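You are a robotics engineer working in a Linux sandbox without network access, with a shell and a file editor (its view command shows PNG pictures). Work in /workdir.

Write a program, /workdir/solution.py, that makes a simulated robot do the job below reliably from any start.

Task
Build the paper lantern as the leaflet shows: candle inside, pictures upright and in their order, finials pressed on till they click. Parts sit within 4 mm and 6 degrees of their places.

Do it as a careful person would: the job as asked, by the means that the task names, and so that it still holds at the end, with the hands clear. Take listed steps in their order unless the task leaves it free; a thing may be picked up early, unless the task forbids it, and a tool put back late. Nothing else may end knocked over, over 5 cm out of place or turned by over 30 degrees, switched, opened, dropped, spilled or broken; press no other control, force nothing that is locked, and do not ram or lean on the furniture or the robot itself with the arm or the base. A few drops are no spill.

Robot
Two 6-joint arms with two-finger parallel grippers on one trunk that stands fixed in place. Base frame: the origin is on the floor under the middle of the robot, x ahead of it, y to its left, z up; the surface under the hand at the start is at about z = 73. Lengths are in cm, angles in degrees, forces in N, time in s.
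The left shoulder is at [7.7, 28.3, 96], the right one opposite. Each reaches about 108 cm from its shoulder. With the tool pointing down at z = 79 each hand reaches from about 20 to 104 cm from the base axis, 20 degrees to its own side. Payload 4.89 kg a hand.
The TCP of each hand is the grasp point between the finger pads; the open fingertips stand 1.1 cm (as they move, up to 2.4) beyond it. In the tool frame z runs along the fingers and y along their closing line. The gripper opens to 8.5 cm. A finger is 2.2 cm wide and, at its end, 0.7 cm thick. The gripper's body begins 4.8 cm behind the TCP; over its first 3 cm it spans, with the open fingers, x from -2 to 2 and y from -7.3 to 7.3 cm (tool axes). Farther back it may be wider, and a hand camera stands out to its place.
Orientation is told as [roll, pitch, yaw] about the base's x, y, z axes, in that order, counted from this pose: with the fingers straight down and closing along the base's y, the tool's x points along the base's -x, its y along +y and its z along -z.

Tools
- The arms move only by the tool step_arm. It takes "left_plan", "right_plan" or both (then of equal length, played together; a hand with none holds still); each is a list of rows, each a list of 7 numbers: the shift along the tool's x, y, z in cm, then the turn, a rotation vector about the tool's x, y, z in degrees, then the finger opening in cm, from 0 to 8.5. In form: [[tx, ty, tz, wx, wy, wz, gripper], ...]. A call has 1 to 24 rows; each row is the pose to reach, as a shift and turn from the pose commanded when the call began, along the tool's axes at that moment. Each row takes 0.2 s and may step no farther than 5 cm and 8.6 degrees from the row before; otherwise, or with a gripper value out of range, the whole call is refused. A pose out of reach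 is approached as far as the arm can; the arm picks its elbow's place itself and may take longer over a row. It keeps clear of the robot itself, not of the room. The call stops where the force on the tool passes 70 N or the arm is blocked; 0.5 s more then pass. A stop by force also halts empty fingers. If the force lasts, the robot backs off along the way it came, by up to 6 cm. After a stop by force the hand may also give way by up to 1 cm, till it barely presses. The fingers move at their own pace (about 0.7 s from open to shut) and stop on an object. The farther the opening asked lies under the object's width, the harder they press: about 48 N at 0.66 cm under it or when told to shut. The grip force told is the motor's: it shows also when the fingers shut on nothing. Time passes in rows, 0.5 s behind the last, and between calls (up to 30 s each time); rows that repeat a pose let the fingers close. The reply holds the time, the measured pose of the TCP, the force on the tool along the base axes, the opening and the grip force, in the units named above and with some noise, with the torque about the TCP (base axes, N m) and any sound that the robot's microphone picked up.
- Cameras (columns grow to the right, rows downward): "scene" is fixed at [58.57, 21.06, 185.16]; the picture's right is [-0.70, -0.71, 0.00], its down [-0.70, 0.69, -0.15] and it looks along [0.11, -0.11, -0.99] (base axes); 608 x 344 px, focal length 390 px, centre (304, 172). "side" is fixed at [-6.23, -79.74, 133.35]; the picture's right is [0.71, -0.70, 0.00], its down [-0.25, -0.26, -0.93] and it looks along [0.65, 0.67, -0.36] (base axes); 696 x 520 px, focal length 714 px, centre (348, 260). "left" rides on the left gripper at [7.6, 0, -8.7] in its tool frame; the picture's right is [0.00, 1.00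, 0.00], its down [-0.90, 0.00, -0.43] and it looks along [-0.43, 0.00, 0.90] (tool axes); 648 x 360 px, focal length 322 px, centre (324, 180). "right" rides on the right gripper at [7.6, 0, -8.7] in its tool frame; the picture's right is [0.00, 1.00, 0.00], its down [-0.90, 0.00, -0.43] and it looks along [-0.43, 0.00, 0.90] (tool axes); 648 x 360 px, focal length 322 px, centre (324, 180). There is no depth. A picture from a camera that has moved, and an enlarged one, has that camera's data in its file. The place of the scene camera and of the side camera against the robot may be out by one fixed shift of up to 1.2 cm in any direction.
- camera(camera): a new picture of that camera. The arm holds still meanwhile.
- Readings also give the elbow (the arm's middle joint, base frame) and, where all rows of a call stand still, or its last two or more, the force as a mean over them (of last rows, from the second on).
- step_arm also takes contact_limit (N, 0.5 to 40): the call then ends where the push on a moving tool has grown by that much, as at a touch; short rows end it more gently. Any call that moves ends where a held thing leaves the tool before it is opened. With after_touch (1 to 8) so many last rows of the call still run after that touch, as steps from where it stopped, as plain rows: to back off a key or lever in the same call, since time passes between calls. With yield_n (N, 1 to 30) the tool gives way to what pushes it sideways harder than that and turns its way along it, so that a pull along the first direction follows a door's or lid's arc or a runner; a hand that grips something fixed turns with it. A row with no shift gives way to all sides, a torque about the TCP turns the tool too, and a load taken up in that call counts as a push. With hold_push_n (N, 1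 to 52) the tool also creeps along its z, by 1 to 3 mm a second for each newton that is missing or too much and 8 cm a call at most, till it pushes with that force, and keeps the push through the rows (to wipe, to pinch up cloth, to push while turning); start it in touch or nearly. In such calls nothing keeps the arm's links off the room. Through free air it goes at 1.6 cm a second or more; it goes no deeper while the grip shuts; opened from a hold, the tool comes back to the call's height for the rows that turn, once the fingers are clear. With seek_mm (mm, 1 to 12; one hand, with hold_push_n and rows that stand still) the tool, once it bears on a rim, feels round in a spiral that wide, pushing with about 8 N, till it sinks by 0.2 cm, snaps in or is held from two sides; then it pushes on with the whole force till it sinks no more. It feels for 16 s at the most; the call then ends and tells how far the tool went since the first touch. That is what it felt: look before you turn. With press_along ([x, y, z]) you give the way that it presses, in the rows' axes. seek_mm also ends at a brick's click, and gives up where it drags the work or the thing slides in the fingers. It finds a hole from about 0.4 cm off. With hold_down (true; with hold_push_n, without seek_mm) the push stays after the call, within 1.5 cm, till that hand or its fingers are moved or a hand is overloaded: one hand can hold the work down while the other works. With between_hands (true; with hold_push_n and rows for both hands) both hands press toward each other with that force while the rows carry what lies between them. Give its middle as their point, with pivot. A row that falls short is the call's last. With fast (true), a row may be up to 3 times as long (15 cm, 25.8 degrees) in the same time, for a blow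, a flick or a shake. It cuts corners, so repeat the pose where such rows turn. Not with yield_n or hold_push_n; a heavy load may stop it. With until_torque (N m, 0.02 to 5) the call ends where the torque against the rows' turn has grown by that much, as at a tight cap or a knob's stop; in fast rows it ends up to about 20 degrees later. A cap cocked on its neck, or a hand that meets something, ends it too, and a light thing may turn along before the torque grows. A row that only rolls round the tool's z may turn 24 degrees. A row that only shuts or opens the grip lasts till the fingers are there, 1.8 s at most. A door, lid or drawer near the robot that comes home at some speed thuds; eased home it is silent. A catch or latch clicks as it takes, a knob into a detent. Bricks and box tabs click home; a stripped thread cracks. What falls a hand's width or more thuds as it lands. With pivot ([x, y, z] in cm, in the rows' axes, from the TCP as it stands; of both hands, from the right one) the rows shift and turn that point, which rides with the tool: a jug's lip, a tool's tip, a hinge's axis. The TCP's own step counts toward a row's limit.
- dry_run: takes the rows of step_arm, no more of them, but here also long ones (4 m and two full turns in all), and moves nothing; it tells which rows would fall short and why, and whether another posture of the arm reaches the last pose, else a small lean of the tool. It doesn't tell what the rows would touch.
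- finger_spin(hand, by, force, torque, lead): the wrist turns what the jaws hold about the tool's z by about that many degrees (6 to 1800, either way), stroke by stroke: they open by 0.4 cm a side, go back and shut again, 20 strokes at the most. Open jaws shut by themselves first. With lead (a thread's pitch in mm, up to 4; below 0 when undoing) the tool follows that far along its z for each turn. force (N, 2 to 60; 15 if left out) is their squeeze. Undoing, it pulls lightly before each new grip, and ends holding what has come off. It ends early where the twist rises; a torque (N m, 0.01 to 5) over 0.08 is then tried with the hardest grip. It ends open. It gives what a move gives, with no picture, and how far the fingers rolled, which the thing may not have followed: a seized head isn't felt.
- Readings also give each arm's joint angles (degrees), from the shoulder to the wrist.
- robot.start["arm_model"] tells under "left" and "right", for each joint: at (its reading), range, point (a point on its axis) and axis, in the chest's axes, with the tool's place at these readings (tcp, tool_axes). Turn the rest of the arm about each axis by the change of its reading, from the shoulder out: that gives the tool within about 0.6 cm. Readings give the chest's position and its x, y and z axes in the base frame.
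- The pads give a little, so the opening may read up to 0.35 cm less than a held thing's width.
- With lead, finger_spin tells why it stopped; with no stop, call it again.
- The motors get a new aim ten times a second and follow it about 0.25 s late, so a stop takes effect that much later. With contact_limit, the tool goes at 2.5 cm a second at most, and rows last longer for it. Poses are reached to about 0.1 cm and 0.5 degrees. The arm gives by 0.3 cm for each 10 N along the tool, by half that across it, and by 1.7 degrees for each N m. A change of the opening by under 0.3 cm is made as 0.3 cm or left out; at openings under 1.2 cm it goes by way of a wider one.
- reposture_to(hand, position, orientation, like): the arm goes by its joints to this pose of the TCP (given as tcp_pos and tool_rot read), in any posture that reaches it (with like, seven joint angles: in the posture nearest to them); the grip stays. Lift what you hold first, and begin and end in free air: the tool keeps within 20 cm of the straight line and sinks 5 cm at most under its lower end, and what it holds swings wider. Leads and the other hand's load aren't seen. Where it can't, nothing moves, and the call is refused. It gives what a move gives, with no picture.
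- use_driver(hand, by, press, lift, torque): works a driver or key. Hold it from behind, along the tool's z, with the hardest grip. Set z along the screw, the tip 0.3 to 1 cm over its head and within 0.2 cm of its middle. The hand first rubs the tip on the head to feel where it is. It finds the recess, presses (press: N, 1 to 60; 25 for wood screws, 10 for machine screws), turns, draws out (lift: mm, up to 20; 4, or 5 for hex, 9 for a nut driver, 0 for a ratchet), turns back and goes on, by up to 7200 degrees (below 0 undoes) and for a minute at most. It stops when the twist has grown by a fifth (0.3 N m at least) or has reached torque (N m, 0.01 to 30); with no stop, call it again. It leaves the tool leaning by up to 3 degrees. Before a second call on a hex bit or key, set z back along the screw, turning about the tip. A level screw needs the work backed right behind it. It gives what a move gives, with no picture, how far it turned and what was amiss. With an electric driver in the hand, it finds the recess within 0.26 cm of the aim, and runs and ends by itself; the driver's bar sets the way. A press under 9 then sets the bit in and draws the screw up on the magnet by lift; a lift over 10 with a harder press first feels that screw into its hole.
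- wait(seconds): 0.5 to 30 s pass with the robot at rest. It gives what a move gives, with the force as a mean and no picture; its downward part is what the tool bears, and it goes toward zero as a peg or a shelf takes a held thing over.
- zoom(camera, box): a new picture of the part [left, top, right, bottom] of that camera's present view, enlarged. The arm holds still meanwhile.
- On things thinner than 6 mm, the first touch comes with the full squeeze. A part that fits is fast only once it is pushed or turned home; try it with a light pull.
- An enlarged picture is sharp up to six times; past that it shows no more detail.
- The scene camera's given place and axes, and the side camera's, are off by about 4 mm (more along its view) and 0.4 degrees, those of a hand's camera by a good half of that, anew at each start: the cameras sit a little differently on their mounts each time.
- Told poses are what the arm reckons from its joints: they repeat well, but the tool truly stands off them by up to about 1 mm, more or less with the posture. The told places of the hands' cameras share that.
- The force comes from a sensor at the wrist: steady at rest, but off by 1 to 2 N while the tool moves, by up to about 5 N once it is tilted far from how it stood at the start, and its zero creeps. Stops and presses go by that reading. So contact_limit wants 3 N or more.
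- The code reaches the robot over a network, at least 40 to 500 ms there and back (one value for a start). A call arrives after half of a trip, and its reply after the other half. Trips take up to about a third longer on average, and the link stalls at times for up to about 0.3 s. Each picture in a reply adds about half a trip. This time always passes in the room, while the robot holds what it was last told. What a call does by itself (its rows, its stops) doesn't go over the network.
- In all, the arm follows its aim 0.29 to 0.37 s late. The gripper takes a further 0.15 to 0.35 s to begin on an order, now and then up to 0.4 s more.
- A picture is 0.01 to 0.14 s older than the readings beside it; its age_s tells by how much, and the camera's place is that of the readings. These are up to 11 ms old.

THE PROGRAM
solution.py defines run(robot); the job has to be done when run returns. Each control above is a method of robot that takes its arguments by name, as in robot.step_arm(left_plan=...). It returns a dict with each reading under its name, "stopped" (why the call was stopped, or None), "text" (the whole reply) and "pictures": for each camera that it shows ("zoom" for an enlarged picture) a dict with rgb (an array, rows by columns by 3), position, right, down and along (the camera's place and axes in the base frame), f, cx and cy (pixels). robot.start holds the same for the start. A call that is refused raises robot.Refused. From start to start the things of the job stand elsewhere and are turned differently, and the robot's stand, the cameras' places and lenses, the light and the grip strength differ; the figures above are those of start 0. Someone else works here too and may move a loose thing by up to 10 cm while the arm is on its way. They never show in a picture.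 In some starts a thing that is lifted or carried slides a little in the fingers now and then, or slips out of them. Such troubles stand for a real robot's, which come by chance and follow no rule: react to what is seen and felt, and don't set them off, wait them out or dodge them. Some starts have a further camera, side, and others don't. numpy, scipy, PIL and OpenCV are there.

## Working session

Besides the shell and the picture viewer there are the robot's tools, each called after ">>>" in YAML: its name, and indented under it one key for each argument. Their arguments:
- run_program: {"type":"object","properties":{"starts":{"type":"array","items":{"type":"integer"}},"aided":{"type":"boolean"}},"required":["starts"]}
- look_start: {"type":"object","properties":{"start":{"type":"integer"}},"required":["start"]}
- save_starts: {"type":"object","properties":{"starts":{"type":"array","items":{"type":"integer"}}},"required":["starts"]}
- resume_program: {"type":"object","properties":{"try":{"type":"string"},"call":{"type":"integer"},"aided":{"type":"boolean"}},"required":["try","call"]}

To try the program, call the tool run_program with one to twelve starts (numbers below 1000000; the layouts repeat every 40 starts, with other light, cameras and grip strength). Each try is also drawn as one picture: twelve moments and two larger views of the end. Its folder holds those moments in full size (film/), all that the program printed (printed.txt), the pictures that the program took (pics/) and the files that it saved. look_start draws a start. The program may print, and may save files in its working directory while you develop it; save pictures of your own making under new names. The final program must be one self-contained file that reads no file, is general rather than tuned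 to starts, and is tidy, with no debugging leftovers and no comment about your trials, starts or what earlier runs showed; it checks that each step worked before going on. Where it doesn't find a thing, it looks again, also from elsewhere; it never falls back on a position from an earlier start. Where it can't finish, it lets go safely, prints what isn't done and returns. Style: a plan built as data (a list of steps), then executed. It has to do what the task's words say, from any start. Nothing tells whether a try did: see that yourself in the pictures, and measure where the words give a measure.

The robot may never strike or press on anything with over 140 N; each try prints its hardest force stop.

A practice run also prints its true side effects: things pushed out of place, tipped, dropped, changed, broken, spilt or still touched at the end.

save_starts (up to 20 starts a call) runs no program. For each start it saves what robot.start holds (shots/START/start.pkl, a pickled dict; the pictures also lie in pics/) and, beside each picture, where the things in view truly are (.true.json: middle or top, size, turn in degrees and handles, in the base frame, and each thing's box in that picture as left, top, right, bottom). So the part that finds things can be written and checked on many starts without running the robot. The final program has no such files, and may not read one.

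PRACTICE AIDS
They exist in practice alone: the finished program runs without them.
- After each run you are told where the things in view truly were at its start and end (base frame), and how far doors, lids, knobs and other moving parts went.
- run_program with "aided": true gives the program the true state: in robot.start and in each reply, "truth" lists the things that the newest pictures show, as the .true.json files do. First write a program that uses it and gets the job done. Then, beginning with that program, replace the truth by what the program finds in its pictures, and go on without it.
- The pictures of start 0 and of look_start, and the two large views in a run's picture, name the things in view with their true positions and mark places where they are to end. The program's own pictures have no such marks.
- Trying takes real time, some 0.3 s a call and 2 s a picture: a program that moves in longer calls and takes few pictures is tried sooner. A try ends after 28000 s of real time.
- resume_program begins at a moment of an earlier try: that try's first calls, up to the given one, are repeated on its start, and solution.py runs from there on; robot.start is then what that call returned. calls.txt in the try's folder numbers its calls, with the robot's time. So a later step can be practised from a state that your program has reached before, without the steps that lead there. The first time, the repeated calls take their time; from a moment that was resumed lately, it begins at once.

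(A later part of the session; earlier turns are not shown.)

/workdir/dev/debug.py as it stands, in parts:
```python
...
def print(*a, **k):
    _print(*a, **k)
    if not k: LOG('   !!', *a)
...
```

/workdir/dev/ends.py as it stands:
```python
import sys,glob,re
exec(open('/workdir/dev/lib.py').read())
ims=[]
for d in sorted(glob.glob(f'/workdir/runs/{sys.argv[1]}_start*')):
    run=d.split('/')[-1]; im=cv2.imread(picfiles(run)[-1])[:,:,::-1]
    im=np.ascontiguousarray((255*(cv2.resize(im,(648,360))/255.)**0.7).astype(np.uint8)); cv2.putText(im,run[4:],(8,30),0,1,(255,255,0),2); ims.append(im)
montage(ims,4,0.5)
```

>>> run_program:
  starts: [146,147,148,149,150,151,152,153,154,155,156,157]

```text
start 146: the program ran to its end; ended at 1150 s after 571 calls; force stops 0; side effects: none; picture: runs/027_start146/film.png
truly, at the start (base frame, cm): lantern plinth middle [87.7, 7.1, 74.8], turned 1.0 degrees; lantern post middle [97.0, 49.5, 84.0], turned -90.0 degrees; lantern post middle [97.0, 43.5, 84.0], turned -90.0 degrees; lantern post middle [97.0, 37.5, 84.0], turned -90.0 degrees; lantern post middle [97.0, 31.5, 84.0], turned -90.0 degrees; plum panel middle [74.3, -16.3, 80.1], turned -87.0 degrees; lattice strip middle [82.9, -28.7, 75.1], turned -87.0 degrees; orchid panel middle [82.3, -15.9, 80.1], turned -87.0 degrees; lattice strip middle [78.9, -28.9, 75.1], turned -87.0 degrees; chrysanthemum panel middle [70.4, -16.5, 80.1], turned -87.0 degrees; lattice strip middle [74.9, -29.1, 75.1], turned -87.0 degrees; bamboo panel middle [78.3, -16.1, 80.1], turned -87.0 degrees; lattice strip middle [70.9, -29.3, 75.1], turned -87.0 degrees; candle holder middle [86.9, 43.7, 74.5], turned 25.0 degrees; battery candle middle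 [91.5, 51.0, 77.4], turned -148.0 degrees; top frame middle [92.6, -26.7, 74.9], turned -87.0 degrees
truly, at the end (base frame, cm): lantern plinth middle [74.3, 3.9, 74.8], turned -12.0 degrees; lantern post middle [70.0, 10.4, 84.7], turned -102.0 degrees; lantern post middle [67.8, -0.4, 84.7], turned -101.0 degrees; lantern post middle [80.8, 8.2, 84.7], turned -102.0 degrees; lantern post middle [78.5, -2.5, 84.7], turned -102.0 degrees; plum panel middle [68.9, 5.0, 82.7], turned -102.0 degrees; lattice strip middle [68.9, 5.0, 91.1], turned -102.0 degrees; orchid panel middle [73.2, -1.4, 82.7], turned 169.0 degrees; lattice strip middle [75.4, 9.3, 91.1], turned -12.0 degrees; chrysanthemum panel middle [79.6, 2.9, 82.7], turned -102.0 degrees; lattice strip middle [79.6, 2.8, 91.1], turned -102.0 degrees; bamboo panel middle [75.5, 9.3, 82.7], turned 169.0 degrees; lattice strip middle [73.2, -1.4, 91.1], turned -11.0 degrees; candle holder middle [74.3, 3.9, 77.1], turned -14.0 degrees; battery candle middle [74.3, 3.9, 80.5], turned 170.0 degrees; top frame middle [74.2, 4.0, 93.5], turned -12.0 degrees
the lantern is built

start 147: the program ran to its end; ended at 1237 s after 602 calls; force stops 0; side effects: none; picture: runs/027_start147/film.png
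truly, at the start (base frame, cm): lantern plinth middle [82.9, 7.2, 74.8], turned 8.0 degrees; lantern post middle [92.0, 49.5, 84.0], turned -90.0 degrees; lantern post middle [92.0, 43.5, 84.0], turned -90.0 degrees; lantern post middle [92.0, 37.5, 84.0], turned -90.0 degrees; lantern post middle [92.0, 31.5, 84.0], turned -90.0 degrees; plum panel middle [70.2, -15.6, 80.1], turned -82.0 degrees; lattice strip middle [79.7, -27.2, 75.1], turned -82.0 degrees; orchid panel middle [78.1, -14.5, 80.1], turned -82.0 degrees; lattice strip middle [75.8, -27.8, 75.1], turned -82.0 degrees; chrysanthemum panel middle [66.2, -16.2, 80.1], turned -82.0 degrees; lattice strip middle [71.8, -28.3, 75.1], turned -82.0 degrees; bamboo panel middle [74.1, -15.1, 80.1], turned -82.0 degrees; lattice strip middle [67.8, -28.8, 75.1], turned -82.0 degrees; candle holder middle [83.0, 47.7, 74.5], turned 120.0 degrees; battery candle middle [85.5, 58.8, 77.0], turned -52.0 degrees; top frame middle [89.2, -24.5, 74.9], turned -82.0 degrees
truly, at the end (base frame, cm): lantern plinth middle [69.1, 5.2, 74.8], turned -8.0 degrees; lantern post middle [64.5, 11.4, 84.7], turned -97.0 degrees; lantern post middle [62.9, 0.5, 84.7], turned -98.0 degrees; lantern post middle [75.4, 9.9, 84.7], turned -98.0 degrees; lantern post middle [73.8, -1.0, 84.7], turned -98.0 degrees; plum panel middle [63.7, 6.0, 82.7], turned -98.0 degrees; lattice strip middle [63.7, 6.0, 91.1], turned -98.0 degrees; orchid panel middle [68.4, -0.2, 82.7], turned 172.0 degrees; lattice strip middle [70.0, 10.7, 91.1], turned -8.0 degrees; chrysanthemum panel middle [74.6, 4.5, 82.7], turned -98.0 degrees; lattice strip middle [74.6, 4.4, 91.1], turned -98.0 degrees; bamboo panel middle [70.0, 10.7, 82.7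], turned -8.0 degrees; lattice strip middle [68.4, -0.2, 91.1], turned -8.0 degrees; candle holder middle [69.1, 5.3, 77.1], turned 82.0 degrees; battery candle middle [69.1, 5.2, 80.5], turned -120.0 degrees; top frame middle [69.1, 5.2, 93.5], turned -98.0 degrees
the lantern is built

start 148: the program ran to its end; ended at 1553 s after 711 calls; force stops 0; side effects: none; picture: runs/027_start148/film.png
truly, at the start (base frame, cm): lantern plinth middle [78.7, -4.7, 74.8], turned 2.0 degrees; lantern post middle [90.5, 39.6, 84.0], turned -88.0 degrees; lantern post middle [90.7, 33.6, 84.0], turned -88.0 degrees; lantern post middle [90.8, 27.6, 84.0], turned -88.0 degrees; lantern post middle [91.0, 21.6, 84.0], turned -88.0 degrees; plum panel middle [70.2, -27.6, 80.1], turned -91.0 degrees; lattice strip middle [77.8, -40.5, 75.1], turned -91.0 degrees; orchid panel middle [78.2, -27.8, 80.1], turned -91.0 degrees; lattice strip middle [73.8, -40.5, 75.1], turned -91.0 degrees; chrysanthemum panel middle [66.2, -27.5, 80.1], turned -91.0 degrees; lattice strip middle [69.8, -40.4, 75.1], turned -91.0 degrees; bamboo panel middle [74.2, -27.7, 80.1], turned -91.0 degrees; lattice strip middle [65.8, -40.3, 75.1], turned -91.0 degrees; candle holder middle [85.2, 32.7, 74.5], turned -62.0 degrees; battery candle middle [66.5, 48.5, 77.0], turned 83.0 degrees; top frame middle [87.6, -39.3, 74.9], turned -91.0 degrees
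truly, at the end (base frame, cm): lantern plinth middle [68.1, -4.5, 74.8], turned -15.0 degrees; lantern post middle [64.2, 2.3, 84.7], turned -105.0 degrees; lantern post middle [61.3, -8.4, 84.7], turned -105.0 degrees; lantern post middle [74.9, -0.7, 84.7], turned -105.0 degrees; lantern post middle [72.0, -11.3, 84.7], turned -105.0 degrees; plum panel middle [62.8, -3.1, 82.7], turned -106.0 degrees; lattice strip middle [62.8, -3.1, 91.1], turned -106.0 degrees; orchid panel middle [66.6, -9.9, 82.7], turned -15.0 degrees; lattice strip middle [69.6, 0.7, 91.1], turned -15.0 degrees; chrysanthemum panel middle [73.4, -5.9, 82.7], turned -106.0 degrees; lattice strip middle [73.4, -6.0, 91.1], turned -106.0 degrees; bamboo panel middle [69.6, 0.8, 82.7], turned -15.0 degrees; lattice strip middle [66.7, -9.9, 91.1], turned -15.0 degrees; candle holder middle [68.2, -4.6, 77.1], turned -92.0 degrees; battery candle middle [68.2, -4.6, 80.5], turned 16.0 degrees; top frame middle [68.1, -4.5, 93.5], turned -105.0 degrees
the frame could not be lined up with its seat: trying another hold
the frame has left the fingers: looking for it
the lantern is built

start 149: the program ran to its end; ended at 1460 s after 600 calls; force stops 0; side effects: none; picture: runs/027_start149/film.png
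truly, at the start (base frame, cm): lantern plinth middle [77.5, 3.6, 74.8], turned 100.0 degrees; lantern post middle [90.4, 43.2, 84.0], turned -91.0 degrees; lantern post middle [90.3, 37.2, 84.0], turned -91.0 degrees; lantern post middle [90.2, 31.2, 84.0], turned -91.0 degrees; lantern post middle [90.2, 25.2, 84.0], turned -91.0 degrees; plum panel middle [70.5, -21.7, 80.1], turned -92.0 degrees; lattice strip middle [78.0, -34.7, 75.1], turned -92.0 degrees; orchid panel middle [78.5, -21.9, 80.1], turned -92.0 degrees; lattice strip middle [74.0, -34.6, 75.1], turned -92.0 degrees; chrysanthemum panel middle [66.5, -21.6, 80.1], turned -92.0 degrees; lattice strip middle [70.0, -34.5, 75.1], turned -92.0 degrees; bamboo panel middle [74.5, -21.8, 80.1], turned -92.0 degrees; lattice strip middle [66.0, -34.3, 75.1], turned -92.0 degrees; candle holder middle [79.2, 42.5, 74.5], turned 156.0 degrees; battery candle middle [67.8, 53.2, 77.0], turned -70.0 degrees; top frame middle [87.9, -33.5, 74.9], turned -92.0 degrees
truly, at the end (base frame, cm): lantern plinth middle [69.1, -1.3, 74.8], turned 78.0 degrees; lantern post middle [64.8, 5.2, 84.7], turned -102.0 degrees; lantern post middle [62.6, -5.6, 84.7], turned -102.0 degrees; lantern post middle [75.6, 2.9, 84.7], turned -102.0 degrees; lantern post middle [73.3, -7.9, 84.7], turned -102.0 degrees; plum panel middle [63.7, -0.2, 82.7], turned -101.0 degrees; lattice strip middle [63.7, -0.2, 91.1], turned -102.0 degrees; orchid panel middle [68.0, -6.7, 82.7], turned 168.0 degrees; lattice strip middle [70.2, 4.1, 91.1], turned -12.0 degrees; chrysanthemum panel middle [74.5, -2.5, 82.7], turned -102.0 degrees; lattice strip middle [74.5, -2.5, 91.1], turned -102.0 degrees; bamboo panel middle [70.2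, 4.1, 82.7], turned -12.0 degrees; lattice strip middle [68.0, -6.7, 91.1], turned -12.0 degrees; candle holder middle [69.1, -1.4, 77.1], turned 114.0 degrees; battery candle middle [69.1, -1.4, 80.5], turned -141.0 degrees; top frame middle [69.1, -1.3, 93.5], turned -102.0 degrees
the lantern is built

start 150: the program ran to its end; ended at 1469 s after 620 calls; force stops 0; side effects: none; picture: runs/027_start150/film.png
truly, at the start (base frame, cm): lantern plinth middle [81.2, 9.1, 74.8], turned -43.0 degrees; lantern post middle [97.0, 44.5, 84.0], turned -90.0 degrees; lantern post middle [97.0, 38.5, 84.0], turned -90.0 degrees; lantern post middle [97.0, 32.5, 84.0], turned -90.0 degrees; lantern post middle [97.0, 26.5, 84.0], turned -90.0 degrees; plum panel middle [78.0, -19.5, 80.1], turned -106.0 degrees; lattice strip middle [82.1, -34.0, 75.1], turned -106.0 degrees; orchid panel middle [85.7, -21.7, 80.1], turned -106.0 degrees; lattice strip middle [78.3, -32.9, 75.1], turned -106.0 degrees; chrysanthemum panel middle [74.1, -18.4, 80.1], turned -106.0 degrees; lattice strip middle [74.4, -31.8, 75.1], turned -106.0 degrees; bamboo panel middle [81.8, -20.6, 80.1], turned -106.0 degrees; lattice strip middle [70.6, -30.7, 75.1], turned -106.0 degrees; candle holder middle [81.3, 51.7, 74.1], turned 164.0 degrees; battery candle middle [78.6, 41.2, 77.4], turned -59.0 degrees; top frame middle [91.9, -35.2, 74.9], turned -106.0 degrees
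truly, at the end (base frame, cm): lantern plinth middle [74.1, 2.1, 74.8], turned -13.0 degrees; lantern post middle [69.9, 8.6, 84.7], turned -103.0 degrees; lantern post middle [67.5, -2.1, 84.7], turned -102.0 degrees; lantern post middle [80.6, 6.3, 84.7], turned -103.0 degrees; lantern post middle [78.3, -4.4, 84.7], turned -103.0 degrees; plum panel middle [68.7, 3.3, 82.7], turned -103.0 degrees; lattice strip middle [68.7, 3.3, 91.1], turned -103.0 degrees; orchid panel middle [72.9, -3.3, 82.7], turned 168.0 degrees; lattice strip middle [75.3, 7.5, 91.1], turned -12.0 degrees; chrysanthemum panel middle [79.5, 1.0, 82.7], turned -103.0 degrees; lattice strip middle [79.5, 1.0, 91.1], turned -103.0 degrees; bamboo panel middle [75.3, 7.5, 82.7], turned -12.0 degrees; lattice strip middle [72.9, -3.3, 91.1], turned 168.0 degrees; candle holder middle [74.1, 2.1, 77.1], turned 116.0 degrees; battery candle middle [74.1, 2.1, 80.5], turned -101.0 degrees; top frame middle [74.1, 2.1, 93.5], turned -103.0 degrees
the lantern is built

start 151: the program ran to its end; ended at 1255 s after 608 calls; force stops 0; side effects: none; picture: runs/027_start151/film.png
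truly, at the start (base frame, cm): lantern plinth middle [82.9, 14.1, 74.8], turned -61.0 degrees; lantern post middle [97.0, 54.5, 84.0], turned -90.0 degrees; lantern post middle [97.0, 48.5, 84.0], turned -90.0 degrees; lantern post middle [97.0, 42.5, 84.0], turned -90.0 degrees; lantern post middle [97.0, 36.5, 84.0], turned -90.0 degrees; plum panel middle [76.8, -10.7, 80.1], turned -93.0 degrees; lattice strip middle [84.1, -23.9, 75.1], turned -93.0 degrees; orchid panel middle [84.8, -11.1, 80.1], turned -93.0 degrees; lattice strip middle [80.1, -23.7, 75.1], turned -93.0 degrees; chrysanthemum panel middle [72.8, -10.5, 80.1], turned -93.0 degrees; lattice strip middle [76.1, -23.5, 75.1], turned -93.0 degrees; bamboo panel middle [80.8, -10.9, 80.1], turned -93.0 degrees; lattice strip middle [72.1, -23.3, 75.1], turned -93.0 degrees; candle holder middle [86.7, 62.8, 74.1], turned -12.0 degrees; battery candle middle [89.8, 43.1, 77.4], turned -135.0 degrees; top frame middle [93.9, -22.9, 74.9], turned -93.0 degrees
truly, at the end (base frame, cm): lantern plinth middle [74.3, 10.2, 74.8], turned -97.0 degrees; lantern post middle [69.5, 16.3, 84.7], turned -98.0 degrees; lantern post middle [68.1, 5.4, 84.7], turned -97.0 degrees; lantern post middle [80.4, 15.0, 84.7], turned -97.0 degrees; lantern post middle [79.0, 4.1, 84.7], turned -97.0 degrees; plum panel middle [68.7, 10.8, 82.7], turned -97.0 degrees; lattice strip middle [68.8, 10.8, 91.1], turned -98.0 degrees; orchid panel middle [73.6, 4.8, 82.7], turned 173.0 degrees; lattice strip middle [75.0, 15.7, 91.1], turned -7.0 degrees; chrysanthemum panel middle [79.7, 9.5, 82.7], turned -97.0 degrees; lattice strip middle [79.7, 9.5, 91.1], turned -97.0 degrees; bamboo panel middle [75.0, 15.7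, 82.7], turned -8.0 degrees; lattice strip middle [73.6, 4.8, 91.1], turned -7.0 degrees; candle holder middle [74.3, 10.2, 77.1], turned -81.0 degrees; battery candle middle [74.3, 10.3, 80.5], turned -159.0 degrees; top frame middle [74.2, 10.2, 93.5], turned -97.0 degrees
the finial is not as it was: looking for it
the lantern is built

start 152: the program ran to its end; ended at 1235 s after 589 calls; force stops 0; side effects: none; picture: runs/027_start152/film.png
truly, at the start (base frame, cm): lantern plinth middle [85.1, 4.8, 74.8], turned -44.0 degrees; lantern post middle [97.0, 44.5, 84.0], turned -90.0 degrees; lantern post middle [97.0, 38.5, 84.0], turned -90.0 degrees; lantern post middle [97.0, 32.5, 84.0], turned -90.0 degrees; lantern post middle [97.0, 26.5, 84.0], turned -90.0 degrees; plum panel middle [77.1, -23.3, 80.1], turned -101.0 degrees; lattice strip middle [82.3, -37.4, 75.1], turned -101.0 degrees; orchid panel middle [84.9, -24.9, 80.1], turned -101.0 degrees; lattice strip middle [78.4, -36.6, 75.1], turned -101.0 degrees; chrysanthemum panel middle [73.1, -22.6, 80.1], turned -101.0 degrees; lattice strip middle [74.5, -35.9, 75.1], turned -101.0 degrees; bamboo panel middle [81.0, -24.1, 80.1], turned -101.0 degrees; lattice strip middle [70.5, -35.1, 75.1], turned -101.0 degrees; candle holder middle [75.4, 53.7, 74.1], turned -168.0 degrees; battery candle middle [82.2, 36.9, 77.4], turned 63.0 degrees; top frame middle [92.2, -37.9, 74.9], turned -101.0 degrees
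truly, at the end (base frame, cm): lantern plinth middle [74.3, -2.3, 74.8], turned -15.0 degrees; lantern post middle [70.4, 4.4, 84.7], turned -105.0 degrees; lantern post middle [67.5, -6.1, 84.7], turned -105.0 degrees; lantern post middle [81.1, 1.6, 84.7], turned -105.0 degrees; lantern post middle [78.2, -9.0, 84.7], turned -105.0 degrees; plum panel middle [68.9, -0.9, 82.7], turned -105.0 degrees; lattice strip middle [68.9, -0.9, 91.1], turned -105.0 degrees; orchid panel middle [72.9, -7.5, 82.7], turned 165.0 degrees; lattice strip middle [75.8, 3.1, 91.1], turned -15.0 degrees; chrysanthemum panel middle [79.7, -3.7, 82.7], turned -105.0 degrees; lattice strip middle [79.7, -3.6, 91.1], turned -105.0 degrees; bamboo panel middle [75.7, 3.0, 82.7], turned -15.0 degrees; lattice strip middle [72.9, -7.5, 91.1], turned -15.0 degrees; candle holder middle [74.4, -2.3, 77.1], turned 84.0 degrees; battery candle middle [74.4, -2.3, 80.5], turned 33.0 degrees; top frame middle [74.3, -2.2, 93.5], turned -105.0 degrees
the lantern is built

start 153: the program ran to its end; ended at 1239 s after 582 calls; force stops 0; side effects: none; picture: runs/027_start153/film.png
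truly, at the start (base frame, cm): lantern plinth middle [86.8, 2.0, 74.8], turned -161.0 degrees; lantern post middle [96.9, 43.5, 84.0], turned -85.0 degrees; lantern post middle [97.5, 37.5, 84.0], turned -85.0 degrees; lantern post middle [98.0, 31.5, 84.0], turned -85.0 degrees; lantern post middle [98.6, 25.6, 84.0], turned -85.0 degrees; plum panel middle [75.8, -20.4, 80.1], turned -86.0 degrees; lattice strip middle [84.5, -32.7, 75.1], turned -86.0 degrees; orchid panel middle [83.8, -19.9, 80.1], turned -86.0 degrees; lattice strip middle [80.5, -32.9, 75.1], turned -86.0 degrees; chrysanthemum panel middle [71.8, -20.7, 80.1], turned -86.0 degrees; lattice strip middle [76.5, -33.2, 75.1], turned -86.0 degrees; bamboo panel middle [79.8, -20.1, 80.1], turned -86.0 degrees; lattice strip middle [72.5, -33.4, 75.1], turned -86.0 degrees; candle holder middle [83.1, 38.2, 74.5], turned 146.0 degrees; battery candle middle [79.0, 51.7, 77.0], turned 32.0 degrees; top frame middle [94.2, -30.6, 74.9], turned -86.0 degrees
truly, at the end (base frame, cm): lantern plinth middle [73.9, -0.1, 74.8], turned 167.0 degrees; lantern post middle [69.9, 6.5, 84.7], turned -103.0 degrees; lantern post middle [80.6, 3.9, 84.7], turned -103.0 degrees; lantern post middle [78.0, -6.7, 84.7], turned -103.0 degrees; lantern post middle [67.3, -4.2, 84.7], turned -104.0 degrees; plum panel middle [68.6, 1.2, 82.7], turned -103.0 degrees; lattice strip middle [68.6, 1.2, 91.1], turned -103.0 degrees; orchid panel middle [72.7, -5.4, 82.7], turned -13.0 degrees; lattice strip middle [75.3, 5.2, 91.1], turned -13.0 degrees; chrysanthemum panel middle [79.3, -1.4, 82.7], turned -104.0 degrees; lattice strip middle [79.3, -1.4, 91.1], turned -104.0 degrees; bamboo panel middle [75.3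, 5.2, 82.7], turned 167.0 degrees; lattice strip middle [72.7, -5.5, 91.1], turned -13.0 degrees; candle holder middle [74.0, -0.1, 77.1], turned 117.0 degrees; battery candle middle [73.9, -0.2, 80.5], turned -27.0 degrees; top frame middle [73.9, -0.1, 93.5], turned -103.0 degrees
the lantern is built

start 154: the program ran to its end; ended at 1169 s after 572 calls; force stops 0; side effects: none; picture: runs/027_start154/film.png
truly, at the start (base frame, cm): lantern plinth middle [80.6, -3.8, 74.8], turned 84.0 degrees; lantern post middle [92.4, 38.1, 84.0], turned -85.0 degrees; lantern post middle [92.9, 32.1, 84.0], turned -85.0 degrees; lantern post middle [93.4, 26.1, 84.0], turned -85.0 degrees; lantern post middle [93.9, 20.2, 84.0], turned -85.0 degrees; plum panel middle [68.5, -26.1, 80.1], turned -85.0 degrees; lattice strip middle [77.4, -38.1, 75.1], turned -85.0 degrees; orchid panel middle [76.4, -25.4, 80.1], turned -85.0 degrees; lattice strip middle [73.4, -38.5, 75.1], turned -85.0 degrees; chrysanthemum panel middle [64.5, -26.4, 80.1], turned -85.0 degrees; lattice strip middle [69.4, -38.8, 75.1], turned -85.0 degrees; bamboo panel middle [72.5, -25.7, 80.1], turned -85.0 degrees; lattice strip middle [65.5, -39.2, 75.1], turned -85.0 degrees; candle holder middle [66.4, 47.6, 74.1], turned -23.0 degrees; battery candle middle [71.5, 36.2, 77.4], turned -54.0 degrees; top frame middle [87.1, -35.9, 74.9], turned -85.0 degrees
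truly, at the end (base frame, cm): lantern plinth middle [69.2, -5.8, 74.8], turned 75.0 degrees; lantern post middle [65.3, 0.9, 84.7], turned -105.0 degrees; lantern post middle [76.0, -1.9, 84.7], turned -105.0 degrees; lantern post middle [73.1, -12.6, 84.7], turned -106.0 degrees; lantern post middle [62.5, -9.7, 84.7], turned -105.0 degrees; plum panel middle [63.9, -4.4, 82.7], turned -105.0 degrees; lattice strip middle [63.9, -4.4, 91.1], turned -105.0 degrees; orchid panel middle [67.8, -11.1, 82.7], turned -15.0 degrees; lattice strip middle [70.7, -0.5, 91.1], turned -15.0 degrees; chrysanthemum panel middle [74.6, -7.2, 82.7], turned -105.0 degrees; lattice strip middle [74.6, -7.2, 91.1], turned -105.0 degrees; bamboo panel middle [70.6, -0.5, 82.7], turned -15.0 degrees; lattice strip middle [67.8, -11.1, 91.1], turned -15.0 degrees; candle holder middle [69.2, -5.8, 77.1], turned -98.0 degrees; battery candle middle [69.2, -5.8, 80.5], turned -84.0 degrees; top frame middle [69.2, -5.9, 93.5], turned -105.0 degrees
the lantern is built

start 155: the program ran to its end; ended at 1475 s after 609 calls; force stops 0; side effects: none; picture: runs/027_start155/film.png
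truly, at the start (base frame, cm): lantern plinth middle [83.3, 3.7, 74.8], turned 45.0 degrees; lantern post middle [96.9, 45.6, 84.0], turned -86.0 degrees; lantern post middle [97.4, 39.6, 84.0], turned -86.0 degrees; lantern post middle [97.8, 33.6, 84.0], turned -86.0 degrees; lantern post middle [98.3, 27.6, 84.0], turned -86.0 degrees; plum panel middle [76.7, -20.2, 80.1], turned -86.0 degrees; lattice strip middle [85.4, -32.4, 75.1], turned -86.0 degrees; orchid panel middle [84.7, -19.6, 80.1], turned -86.0 degrees; lattice strip middle [81.4, -32.7, 75.1], turned -86.0 degrees; chrysanthemum panel middle [72.7, -20.4, 80.1], turned -86.0 degrees; lattice strip middle [77.4, -32.9, 75.1], turned -86.0 degrees; bamboo panel middle [80.7, -19.9, 80.1], turned -86.0 degrees; lattice strip middle [73.4, -33.2, 75.1], turned -86.0 degrees; candle holder middle [90.1, 39.1, 74.5], turned -20.0 degrees; battery candle middle [74.2, 39.2, 77.4], turned -118.0 degrees; top frame middle [95.0, -30.4, 74.9], turned -86.0 degrees
truly, at the end (base frame, cm): lantern plinth middle [74.2, -0.3, 74.8], turned 76.0 degrees; lantern post middle [70.2, 6.3, 84.7], turned -103.0 degrees; lantern post middle [67.6, -4.4, 84.7], turned -104.0 degrees; lantern post middle [78.3, -6.9, 84.7], turned -103.0 degrees; lantern post middle [80.9, 3.8, 84.7], turned -104.0 degrees; plum panel middle [68.9, 1.0, 82.7], turned -103.0 degrees; lattice strip middle [68.8, 1.0, 91.1], turned -103.0 degrees; orchid panel middle [73.0, -5.7, 82.7], turned -13.0 degrees; lattice strip middle [75.6, 5.1, 91.1], turned -14.0 degrees; chrysanthemum panel middle [79.6, -1.6, 82.7], turned -104.0 degrees; lattice strip middle [79.6, -1.6, 91.1], turned -104.0 degrees; bamboo panel middle [75.5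, 5.1, 82.7], turned 167.0 degrees; lattice strip middle [73.0, -5.7, 91.1], turned -13.0 degrees; candle holder middle [74.2, -0.3, 77.1], turned -48.0 degrees; battery candle middle [74.1, -0.2, 80.5], turned -151.0 degrees; top frame middle [74.2, -0.2, 93.5], turned -103.0 degrees
the lantern is built

start 156: the program ran to its end; ended at 1272 s after 597 calls; force stops 0; side effects: none; picture: runs/027_start156/film.png
truly, at the start (base frame, cm): lantern plinth middle [85.9, -1.7, 74.8], turned 71.0 degrees; lantern post middle [101.1, 39.4, 84.0], turned -89.0 degrees; lantern post middle [101.2, 33.4, 84.0], turned -89.0 degrees; lantern post middle [101.3, 27.4, 84.0], turned -89.0 degrees; lantern post middle [101.4, 21.4, 84.0], turned -89.0 degrees; plum panel middle [81.5, -25.9, 80.1], turned -95.0 degrees; lattice strip middle [88.2, -39.3, 75.1], turned -95.0 degrees; orchid panel middle [89.5, -26.6, 80.1], turned -95.0 degrees; lattice strip middle [84.2, -39.0, 75.1], turned -95.0 degrees; chrysanthemum panel middle [77.5, -25.5, 80.1], turned -95.0 degrees; lattice strip middle [80.2, -38.6, 75.1], turned -95.0 degrees; bamboo panel middle [85.5, -26.2, 80.1], turned -95.0 degrees; lattice strip middle [76.3, -38.3, 75.1], turned -95.0 degrees; candle holder middle [80.4, 39.5, 74.5], turned 64.0 degrees; battery candle middle [94.6, 41.7, 77.4], turned 170.0 degrees; top frame middle [98.1, -38.8, 74.9], turned -95.0 degrees
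truly, at the end (base frame, cm): lantern plinth middle [79.3, -4.9, 74.8], turned 72.0 degrees; lantern post middle [75.8, 2.0, 84.7], turned -108.0 degrees; lantern post middle [86.3, -1.4, 84.7], turned -108.0 degrees; lantern post middle [82.9, -11.8, 84.7], turned -108.0 degrees; lantern post middle [72.4, -8.5, 84.7], turned -109.0 degrees; plum panel middle [74.1, -3.2, 82.7], turned -108.0 degrees; lattice strip middle [74.1, -3.2, 91.1], turned -108.0 degrees; orchid panel middle [77.7, -10.1, 82.7], turned -18.0 degrees; lattice strip middle [81.1, 0.3, 91.1], turned -18.0 degrees; chrysanthemum panel middle [84.6, -6.6, 82.7], turned -108.0 degrees; lattice strip middle [84.6, -6.6, 91.1], turned -108.0 degrees; bamboo panel middle [81.0, 0.3, 82.7], turned -18.0 degrees; lattice strip middle [77.7, -10.1, 91.1], turned -18.0 degrees; candle holder middle [79.3, -5.0, 77.1], turned 32.0 degrees; battery candle middle [79.3, -5.0, 80.5], turned 137.0 degrees; top frame middle [79.3, -4.9, 93.5], turned -108.0 degrees
the lantern is built

start 157: the program ran to its end; ended at 1325 s after 578 calls; force stops 0; side effects: none; picture: runs/027_start157/film.png
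truly, at the start (base frame, cm): lantern plinth middle [83.7, 11.9, 74.8], turned -92.0 degrees; lantern post middle [90.9, 51.3, 84.0], turned -92.0 degrees; lantern post middle [90.7, 45.3, 84.0], turned -92.0 degrees; lantern post middle [90.5, 39.3, 84.0], turned -92.0 degrees; lantern post middle [90.3, 33.3, 84.0], turned -92.0 degrees; plum panel middle [73.4, -15.9, 80.1], turned -100.0 degrees; lattice strip middle [78.9, -29.9, 75.1], turned -100.0 degrees; orchid panel middle [81.3, -17.3, 80.1], turned -100.0 degrees; lattice strip middle [75.0, -29.2, 75.1], turned -100.0 degrees; chrysanthemum panel middle [69.5, -15.2, 80.1], turned -100.0 degrees; lattice strip middle [71.1, -28.5, 75.1], turned -100.0 degrees; bamboo panel middle [77.3, -16.6, 80.1], turned -100.0 degrees; lattice strip middle [67.1, -27.8, 75.1], turned -100.0 degrees; candle holder middle [83.6, 34.0, 74.5], turned -172.0 degrees; battery candle middle [66.9, 52.3, 77.4], turned 9.0 degrees; top frame middle [88.8, -30.2, 74.9], turned -100.0 degrees
truly, at the end (base frame, cm): lantern plinth middle [69.2, 4.9, 74.8], turned -98.0 degrees; lantern post middle [64.6, 11.1, 84.7], turned -98.0 degrees; lantern post middle [63.0, 0.3, 84.7], turned -100.0 degrees; lantern post middle [75.5, 9.5, 84.7], turned -99.0 degrees; lantern post middle [73.8, -1.4, 84.7], turned -98.0 degrees; plum panel middle [63.8, 5.7, 82.7], turned -98.0 degrees; lattice strip middle [63.8, 5.6, 91.1], turned -98.0 degrees; orchid panel middle [68.5, -0.6, 82.7], turned 172.0 degrees; lattice strip middle [70.1, 10.3, 91.1], turned -8.0 degrees; chrysanthemum panel middle [74.6, 4.0, 82.7], turned -99.0 degrees; lattice strip middle [74.6, 4.1, 91.1], turned -99.0 degrees; bamboo panel middle [70.0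, 10.3, 82.7], turned -8.0 degrees; lattice strip middle [68.4, -0.5, 91.1], turned -8.0 degrees; candle holder middle [69.2, 4.8, 77.1], turned 169.0 degrees; battery candle middle [69.2, 4.8, 80.5], turned -30.0 degrees; top frame middle [69.2, 4.9, 93.5], turned -98.0 degrees
the lantern is built
```

```bash
cd /workdir && md5sum solution.py keep/v027.py && python dev/ends.py 027 && ls runs/027_start148 && head -c 900 runs/027_start148/calls.txt && echo && grep -il "snap" -r runs/027_start148 --include=*.txt --include=*.json | head -3
```

```text
a1a85b728f162ad173483bc5c1989f0e  solution.py
a1a85b728f162ad173483bc5c1989f0e  keep/v027.py
calls.txt
film
film.png
pics
printed.txt
solution.py
1 2.5 s step_arm
2 5.4 s step_arm
3 5.8 s camera
4 8.3 s step_arm
5 8.6 s camera
6 10.9 s step_arm
7 13.6 s step_arm
8 14.0 s camera
9 16.6 s step_arm
10 16.9 s camera
11 19.4 s step_arm
12 19.7 s camera
13 32.5 s step_arm
14 32.8 s zoom
15 38.1 s step_arm
16 38.5 s zoom
17 43.8 s step_arm
18 45.9 s step_arm
19 46.2 s zoom
20 49.8 s step_arm
21 53.0 s step_arm
22 53.3 s zoom
23 56.9 s step_arm
24 57.2 s zoom
25 60.5 s step_arm
26 60.9 s zoom
27 66.3 s step_arm
28 69.2 s step_arm
29 69.6 s zoom
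30 72.1 s step_arm
31 72.4 s zoom
32 97.6 s step_arm
33 100.3 s step_arm
34 100.6 s camera
35 101.3 s zoom
36 102.0 s zoom
37 102.6 s zoom
38 104.2 s zoom
39 105.3 s zoom
40 106.4 s zoom
41 107.5 s zoom
42 111.0 s step_arm
43 113.6 s step_arm
44 114.0 s zoom
45 117.5 s step_arm
46 117.8 s zoom
47 119.5 s step_arm
48 124.2 s step_arm
49 124.5 s zoom
50 127.2 s step_arm
51 131.7 s step_arm
52 133.7 s
```

View /workdir/dev/a.png

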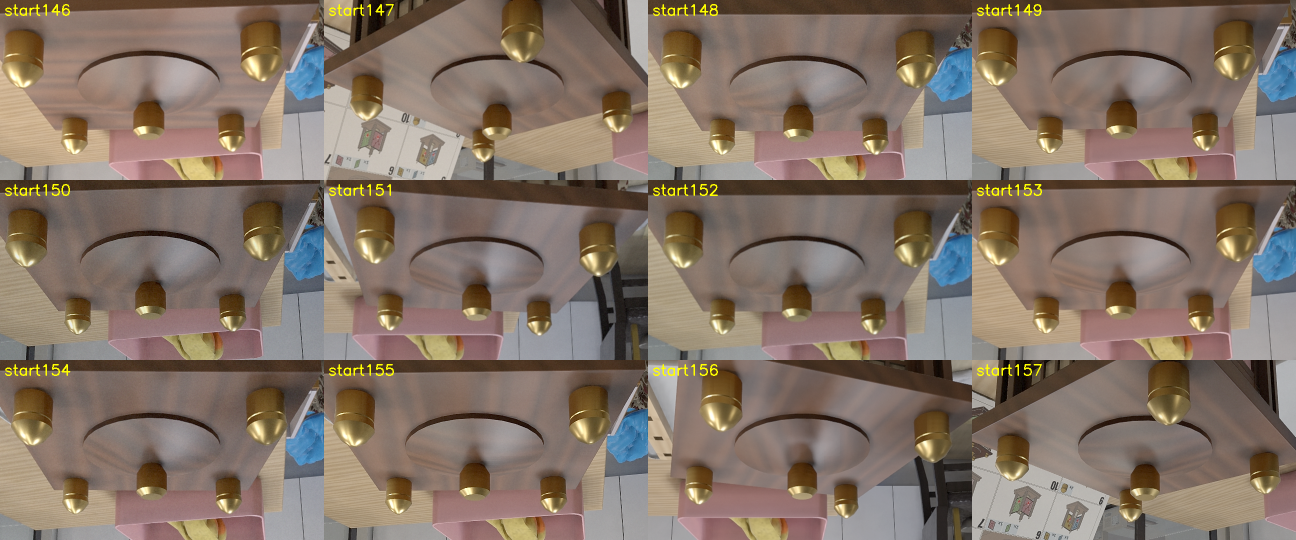

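View /workdir/runs/027_start148/film.png

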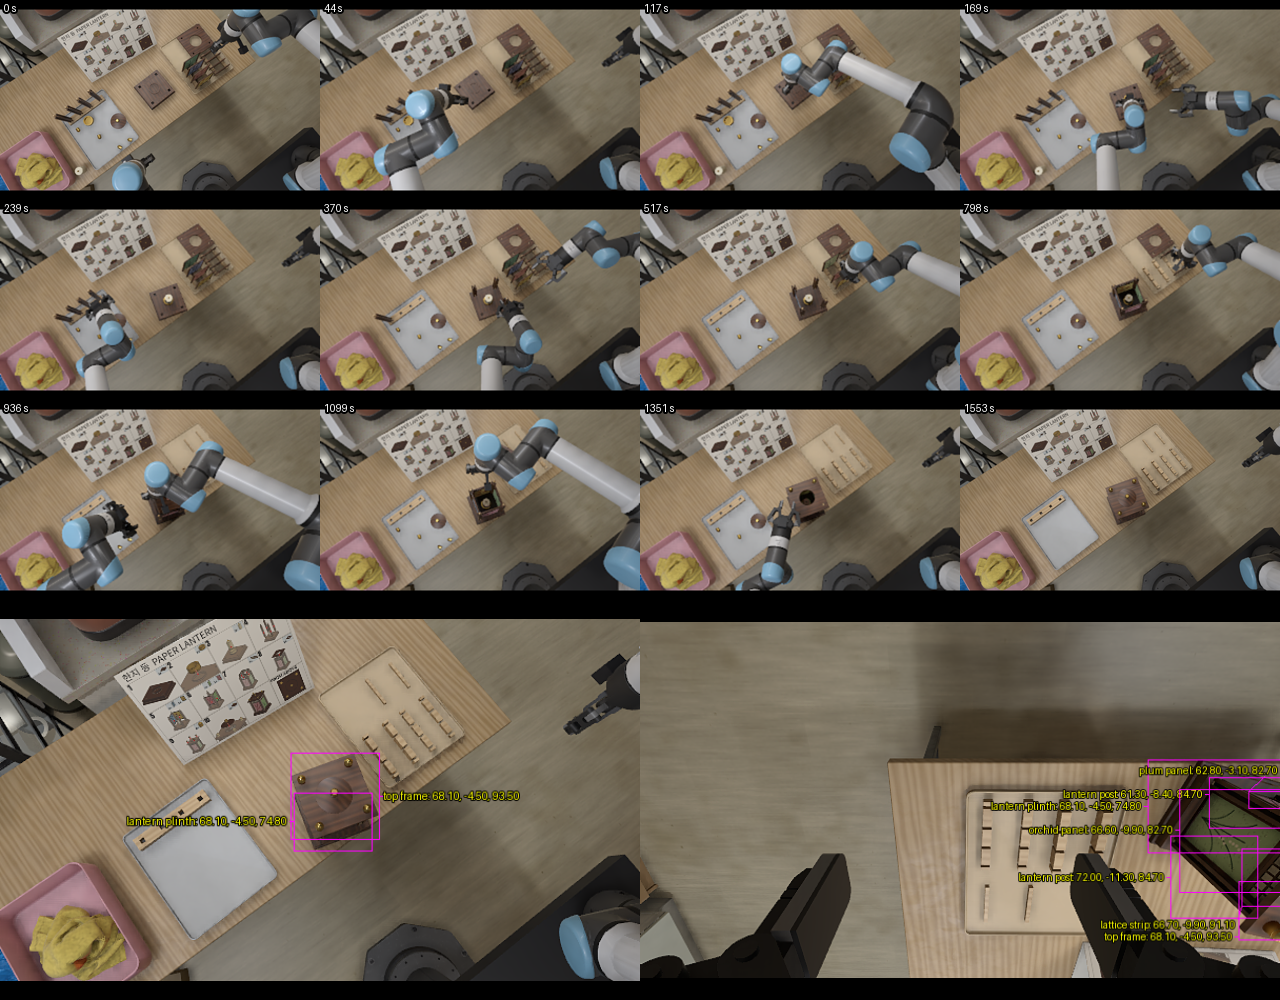

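```bash
cd /workdir && cat > dev/t4.py <<'E'
import numpy as np, math
# plinth; 4 posts; plum, orchid, chrysanthemum, bamboo; 4 strips; holder, candle, frame  (x y turn)
D={146:"74.3 3.9 -12;70 10.4 -102;67.8 -.4 -101;80.8 8.2 -102;78.5 -2.5 -102;68.9 5 -102;73.2 -1.4 169;79.6 2.9 -102;75.5 9.3 169;68.9 5 -102;75.4 9.3 -12;79.6 2.8 -102;73.2 -1.4 -11;74.3 3.9 0;74.3 3.9 0;74.2 4 -12",
147:"69.1 5.2 -8;64.5 11.4 -97;62.9 .5 -98;75.4 9.9 -98;73.8 -1 -98;63.7 6 -98;68.4 -.2 172;74.6 4.5 -98;70 10.7 -8;63.7 6 -98;70 10.7 -8;74.6 4.4 -98;68.4 -.2 -8;69.1 5.3 0;69.1 5.2 0;69.1 5.2 -98",
148:"68.1 -4.5 -15;64.2 2.3 -105;61.3 -8.4 -105;74.9 -.7 -105;72 -11.3 -105;62.8 -3.1 -106;66.6 -9.9 -15;73.4 -5.9 -106;69.6 .8 -15;62.8 -3.1 -106;69.6 .7 -15;73.4 -6 -106;66.7 -9.9 -15;68.2 -4.6 0;68.2 -4.6 0;68.1 -4.5 -105",
149:"69.1 -1.3 78;64.8 5.2 -102;62.6 -5.6 -102;75.6 2.9 -102;73.3 -7.9 -102;63.7 -.2 -101;68 -6.7 168;74.5 -2.5 -102;70.2 4.1 -12;63.7 -.2 -102;70.2 4.1 -12;74.5 -2.5 -102;68 -6.7 -12;69.1 -1.4 0;69.1 -1.4 0;69.1 -1.3 -102",
150:"74.1 2.1 -13;69.9 8.6 -103;67.5 -2.1 -102;80.6 6.3 -103;78.3 -4.4 -103;68.7 3.3 -103;72.9 -3.3 168;79.5 1 -103;75.3 7.5 -12;68.7 3.3 -103;75.3 7.5 -12;79.5 1 -103;72.9 -3.3 168;74.1 2.1 0;74.1 2.1 0;74.1 2.1 -103",
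151:"74.3 10.2 -97;69.5 16.3 -98;68.1 5.4 -97;80.4 15 -97;79 4.1 -97;68.7 10.8 -97;73.6 4.8 173;79.7 9.5 -97;75 15.7 -8;68.8 10.8 -98;75 15.7 -7;79.7 9.5 -97;73.6 4.8 -7;74.3 10.2 0;74.3 10.3 0;74.2 10.2 -97",
152:"74.3 -2.3 -15;70.4 4.4 -105;67.5 -6.1 -105;81.1 1.6 -105;78.2 -9 -105;68.9 -.9 -105;72.9 -7.5 165;79.7 -3.7 -105;75.7 3 -15;68.9 -.9 -105;75.8 3.1 -15;79.7 -3.6 -105;72.9 -7.5 -15;74.4 -2.3 0;74.4 -2.3 0;74.3 -2.2 -105",
153:"73.9 -.1 167;69.9 6.5 -103;80.6 3.9 -103;78 -6.7 -103;67.3 -4.2 -104;68.6 1.2 -103;72.7 -5.4 -13;79.3 -1.4 -104;75.3 5.2 167;68.6 1.2 -103;75.3 5.2 -13;79.3 -1.4 -104;72.7 -5.5 -13;74 -.1 0;73.9 -.2 0;73.9 -.1 -103",
154:"69.2 -5.8 75;65.3 .9 -105;76 -1.9 -105;73.1 -12.6 -106;62.5 -9.7 -105;63.9 -4.4 -105;67.8 -11.1 -15;74.6 -7.2 -105;70.6 -.5 -15;63.9 -4.4 -105;70.7 -.5 -15;74.6 -7.2 -105;67.8 -11.1 -15;69.2 -5.8 0;69.2 -5.8 0;69.2 -5.9 -105",
155:"74.2 -.3 76;70.2 6.3 -103;67.6 -4.4 -104;78.3 -6.9 -103;80.9 3.8 -104;68.9 1 -103;73 -5.7 -13;79.6 -1.6 -104;75.5 5.1 167;68.8 1 -103;75.6 5.1 -14;79.6 -1.6 -104;73 -5.7 -13;74.2 -.3 0;74.1 -.2 0;74.2 -.2 -103",
156:"79.3 -4.9 72;75.8 2 -108;86.3 -1.4 -108;82.9 -11.8 -108;72.4 -8.5 -109;74.1 -3.2 -108;77.7 -10.1 -18;84.6 -6.6 -108;81 .3 -18;74.1 -3.2 -108;81.1 .3 -18;84.6 -6.6 -108;77.7 -10.1 -18;79.3 -5 0;79.3 -5 0;79.3 -4.9 -108",
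157:"69.2 4.9 -98;64.6 11.1 -98;63 .3 -100;75.5 9.5 -99;73.8 -1.4 -98;63.8 5.7 -98;68.5 -.6 172;74.6 4 -99;70 10.3 -8;63.8 5.6 -98;70.1 10.3 -8;74.6 4.1 -99;68.4 -.5 -8;69.2 4.8 0;69.2 4.8 0;69.2 4.9 -98"}
for k,s in D.items():
    A=np.array([r.split() for r in s.split(';')],float); z=(A[1:,0]-A[0,0]+1j*(A[1:,1]-A[0,1]))*np.exp(-1j*math.radians(A[0,2]))
    q=5.5*1j**np.arange(4); homes=[q*(1+1j)]*4+[q]*8+[np.zeros(1)]*3
    off=max(np.abs(h-v).min() for h,v in zip(homes,z)); ang=np.abs((np.delete(A[1:,2],[12,13])-A[0,2]+45)%90-45).max()
    print(k,f'{10*off:.1f} mm {ang:.0f} deg, order steps',np.round(np.degrees(np.angle(z[5:8]/z[4:7]))/90))
E
python dev/t4.py; python - <<'E'
import glob,cv2,numpy as np
T={int(l.split()[0]):(float(l.split()[1]),l.split()[3]) for l in open('/workdir/runs/027_start148/calls.txt')}
fs=sorted(f for f in glob.glob('/workdir/runs/027_start148/pics/*') if not f.endswith('json') and '/000_' not in f)
pc=[t for t,n in T.values() if n in('camera','zoom')]
sel=[(t,f) for t,f in zip(pc,fs) if 860<t<1200]; print(len(pc),len(fs),len(sel))
sel=[sel[i] for i in np.linspace(0,len(sel)-1,24).astype(int)]
ims=[]
for t,f in sel:
    im=(255*(cv2.resize(cv2.imread(f),(324,180))/255.)**0.7).astype(np.uint8); cv2.putText(im,f'{t:.0f}',(4,18),0,.6,(0,255,255),2); ims.append(im)
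cv2.imwrite('/workdir/dev/a.png',np.vstack([np.hstack(ims[k:k+4]) for k in range(0,24,4)]))
E
```

```text
146 1.6 mm 1 deg, order steps [1. 1. 1.]
147 1.4 mm 1 deg, order steps [1. 1. 1.]
148 1.4 mm 1 deg, order steps [1. 1. 1.]
149 1.0 mm 1 deg, order steps [1. 1. 1.]
150 1.4 mm 1 deg, order steps [1. 1. 1.]
151 1.6 mm 1 deg, order steps [1. 1. 1.]
152 1.5 mm 0 deg, order steps [1. 1. 1.]
153 1.7 mm 1 deg, order steps [1. 1. 1.]
154 1.0 mm 1 deg, order steps [1. 1. 1.]
155 1.5 mm 1 deg, order steps [1. 1. 1.]
156 1.1 mm 1 deg, order steps [1. 1. 1.]
157 1.4 mm 2 deg, order steps [1. 1. 1.]
237 237 66
```

View /workdir/dev/a.png

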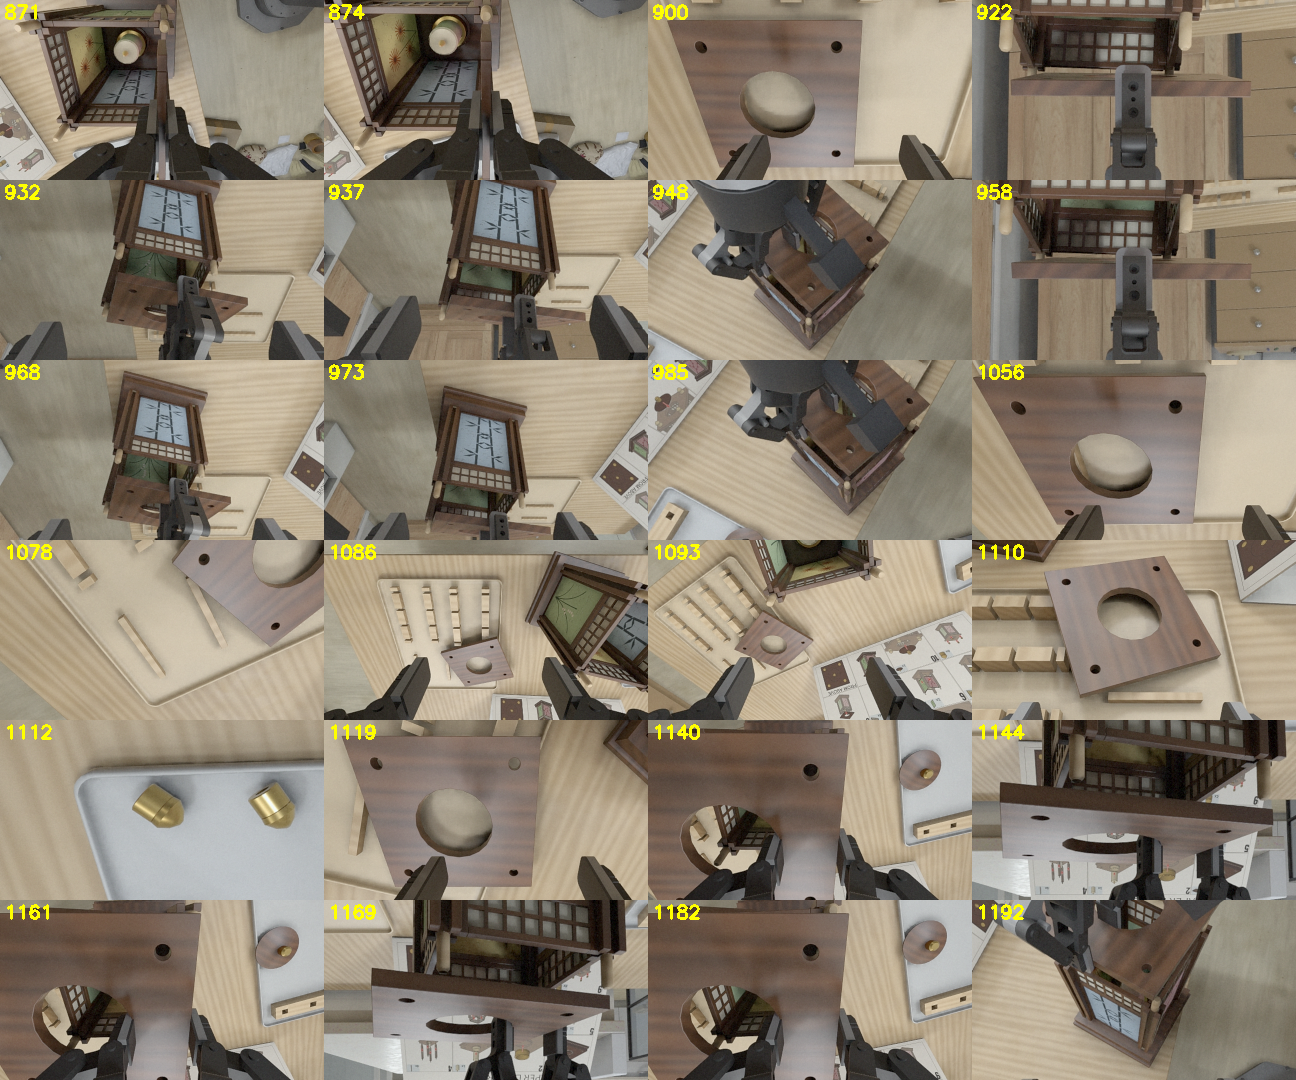

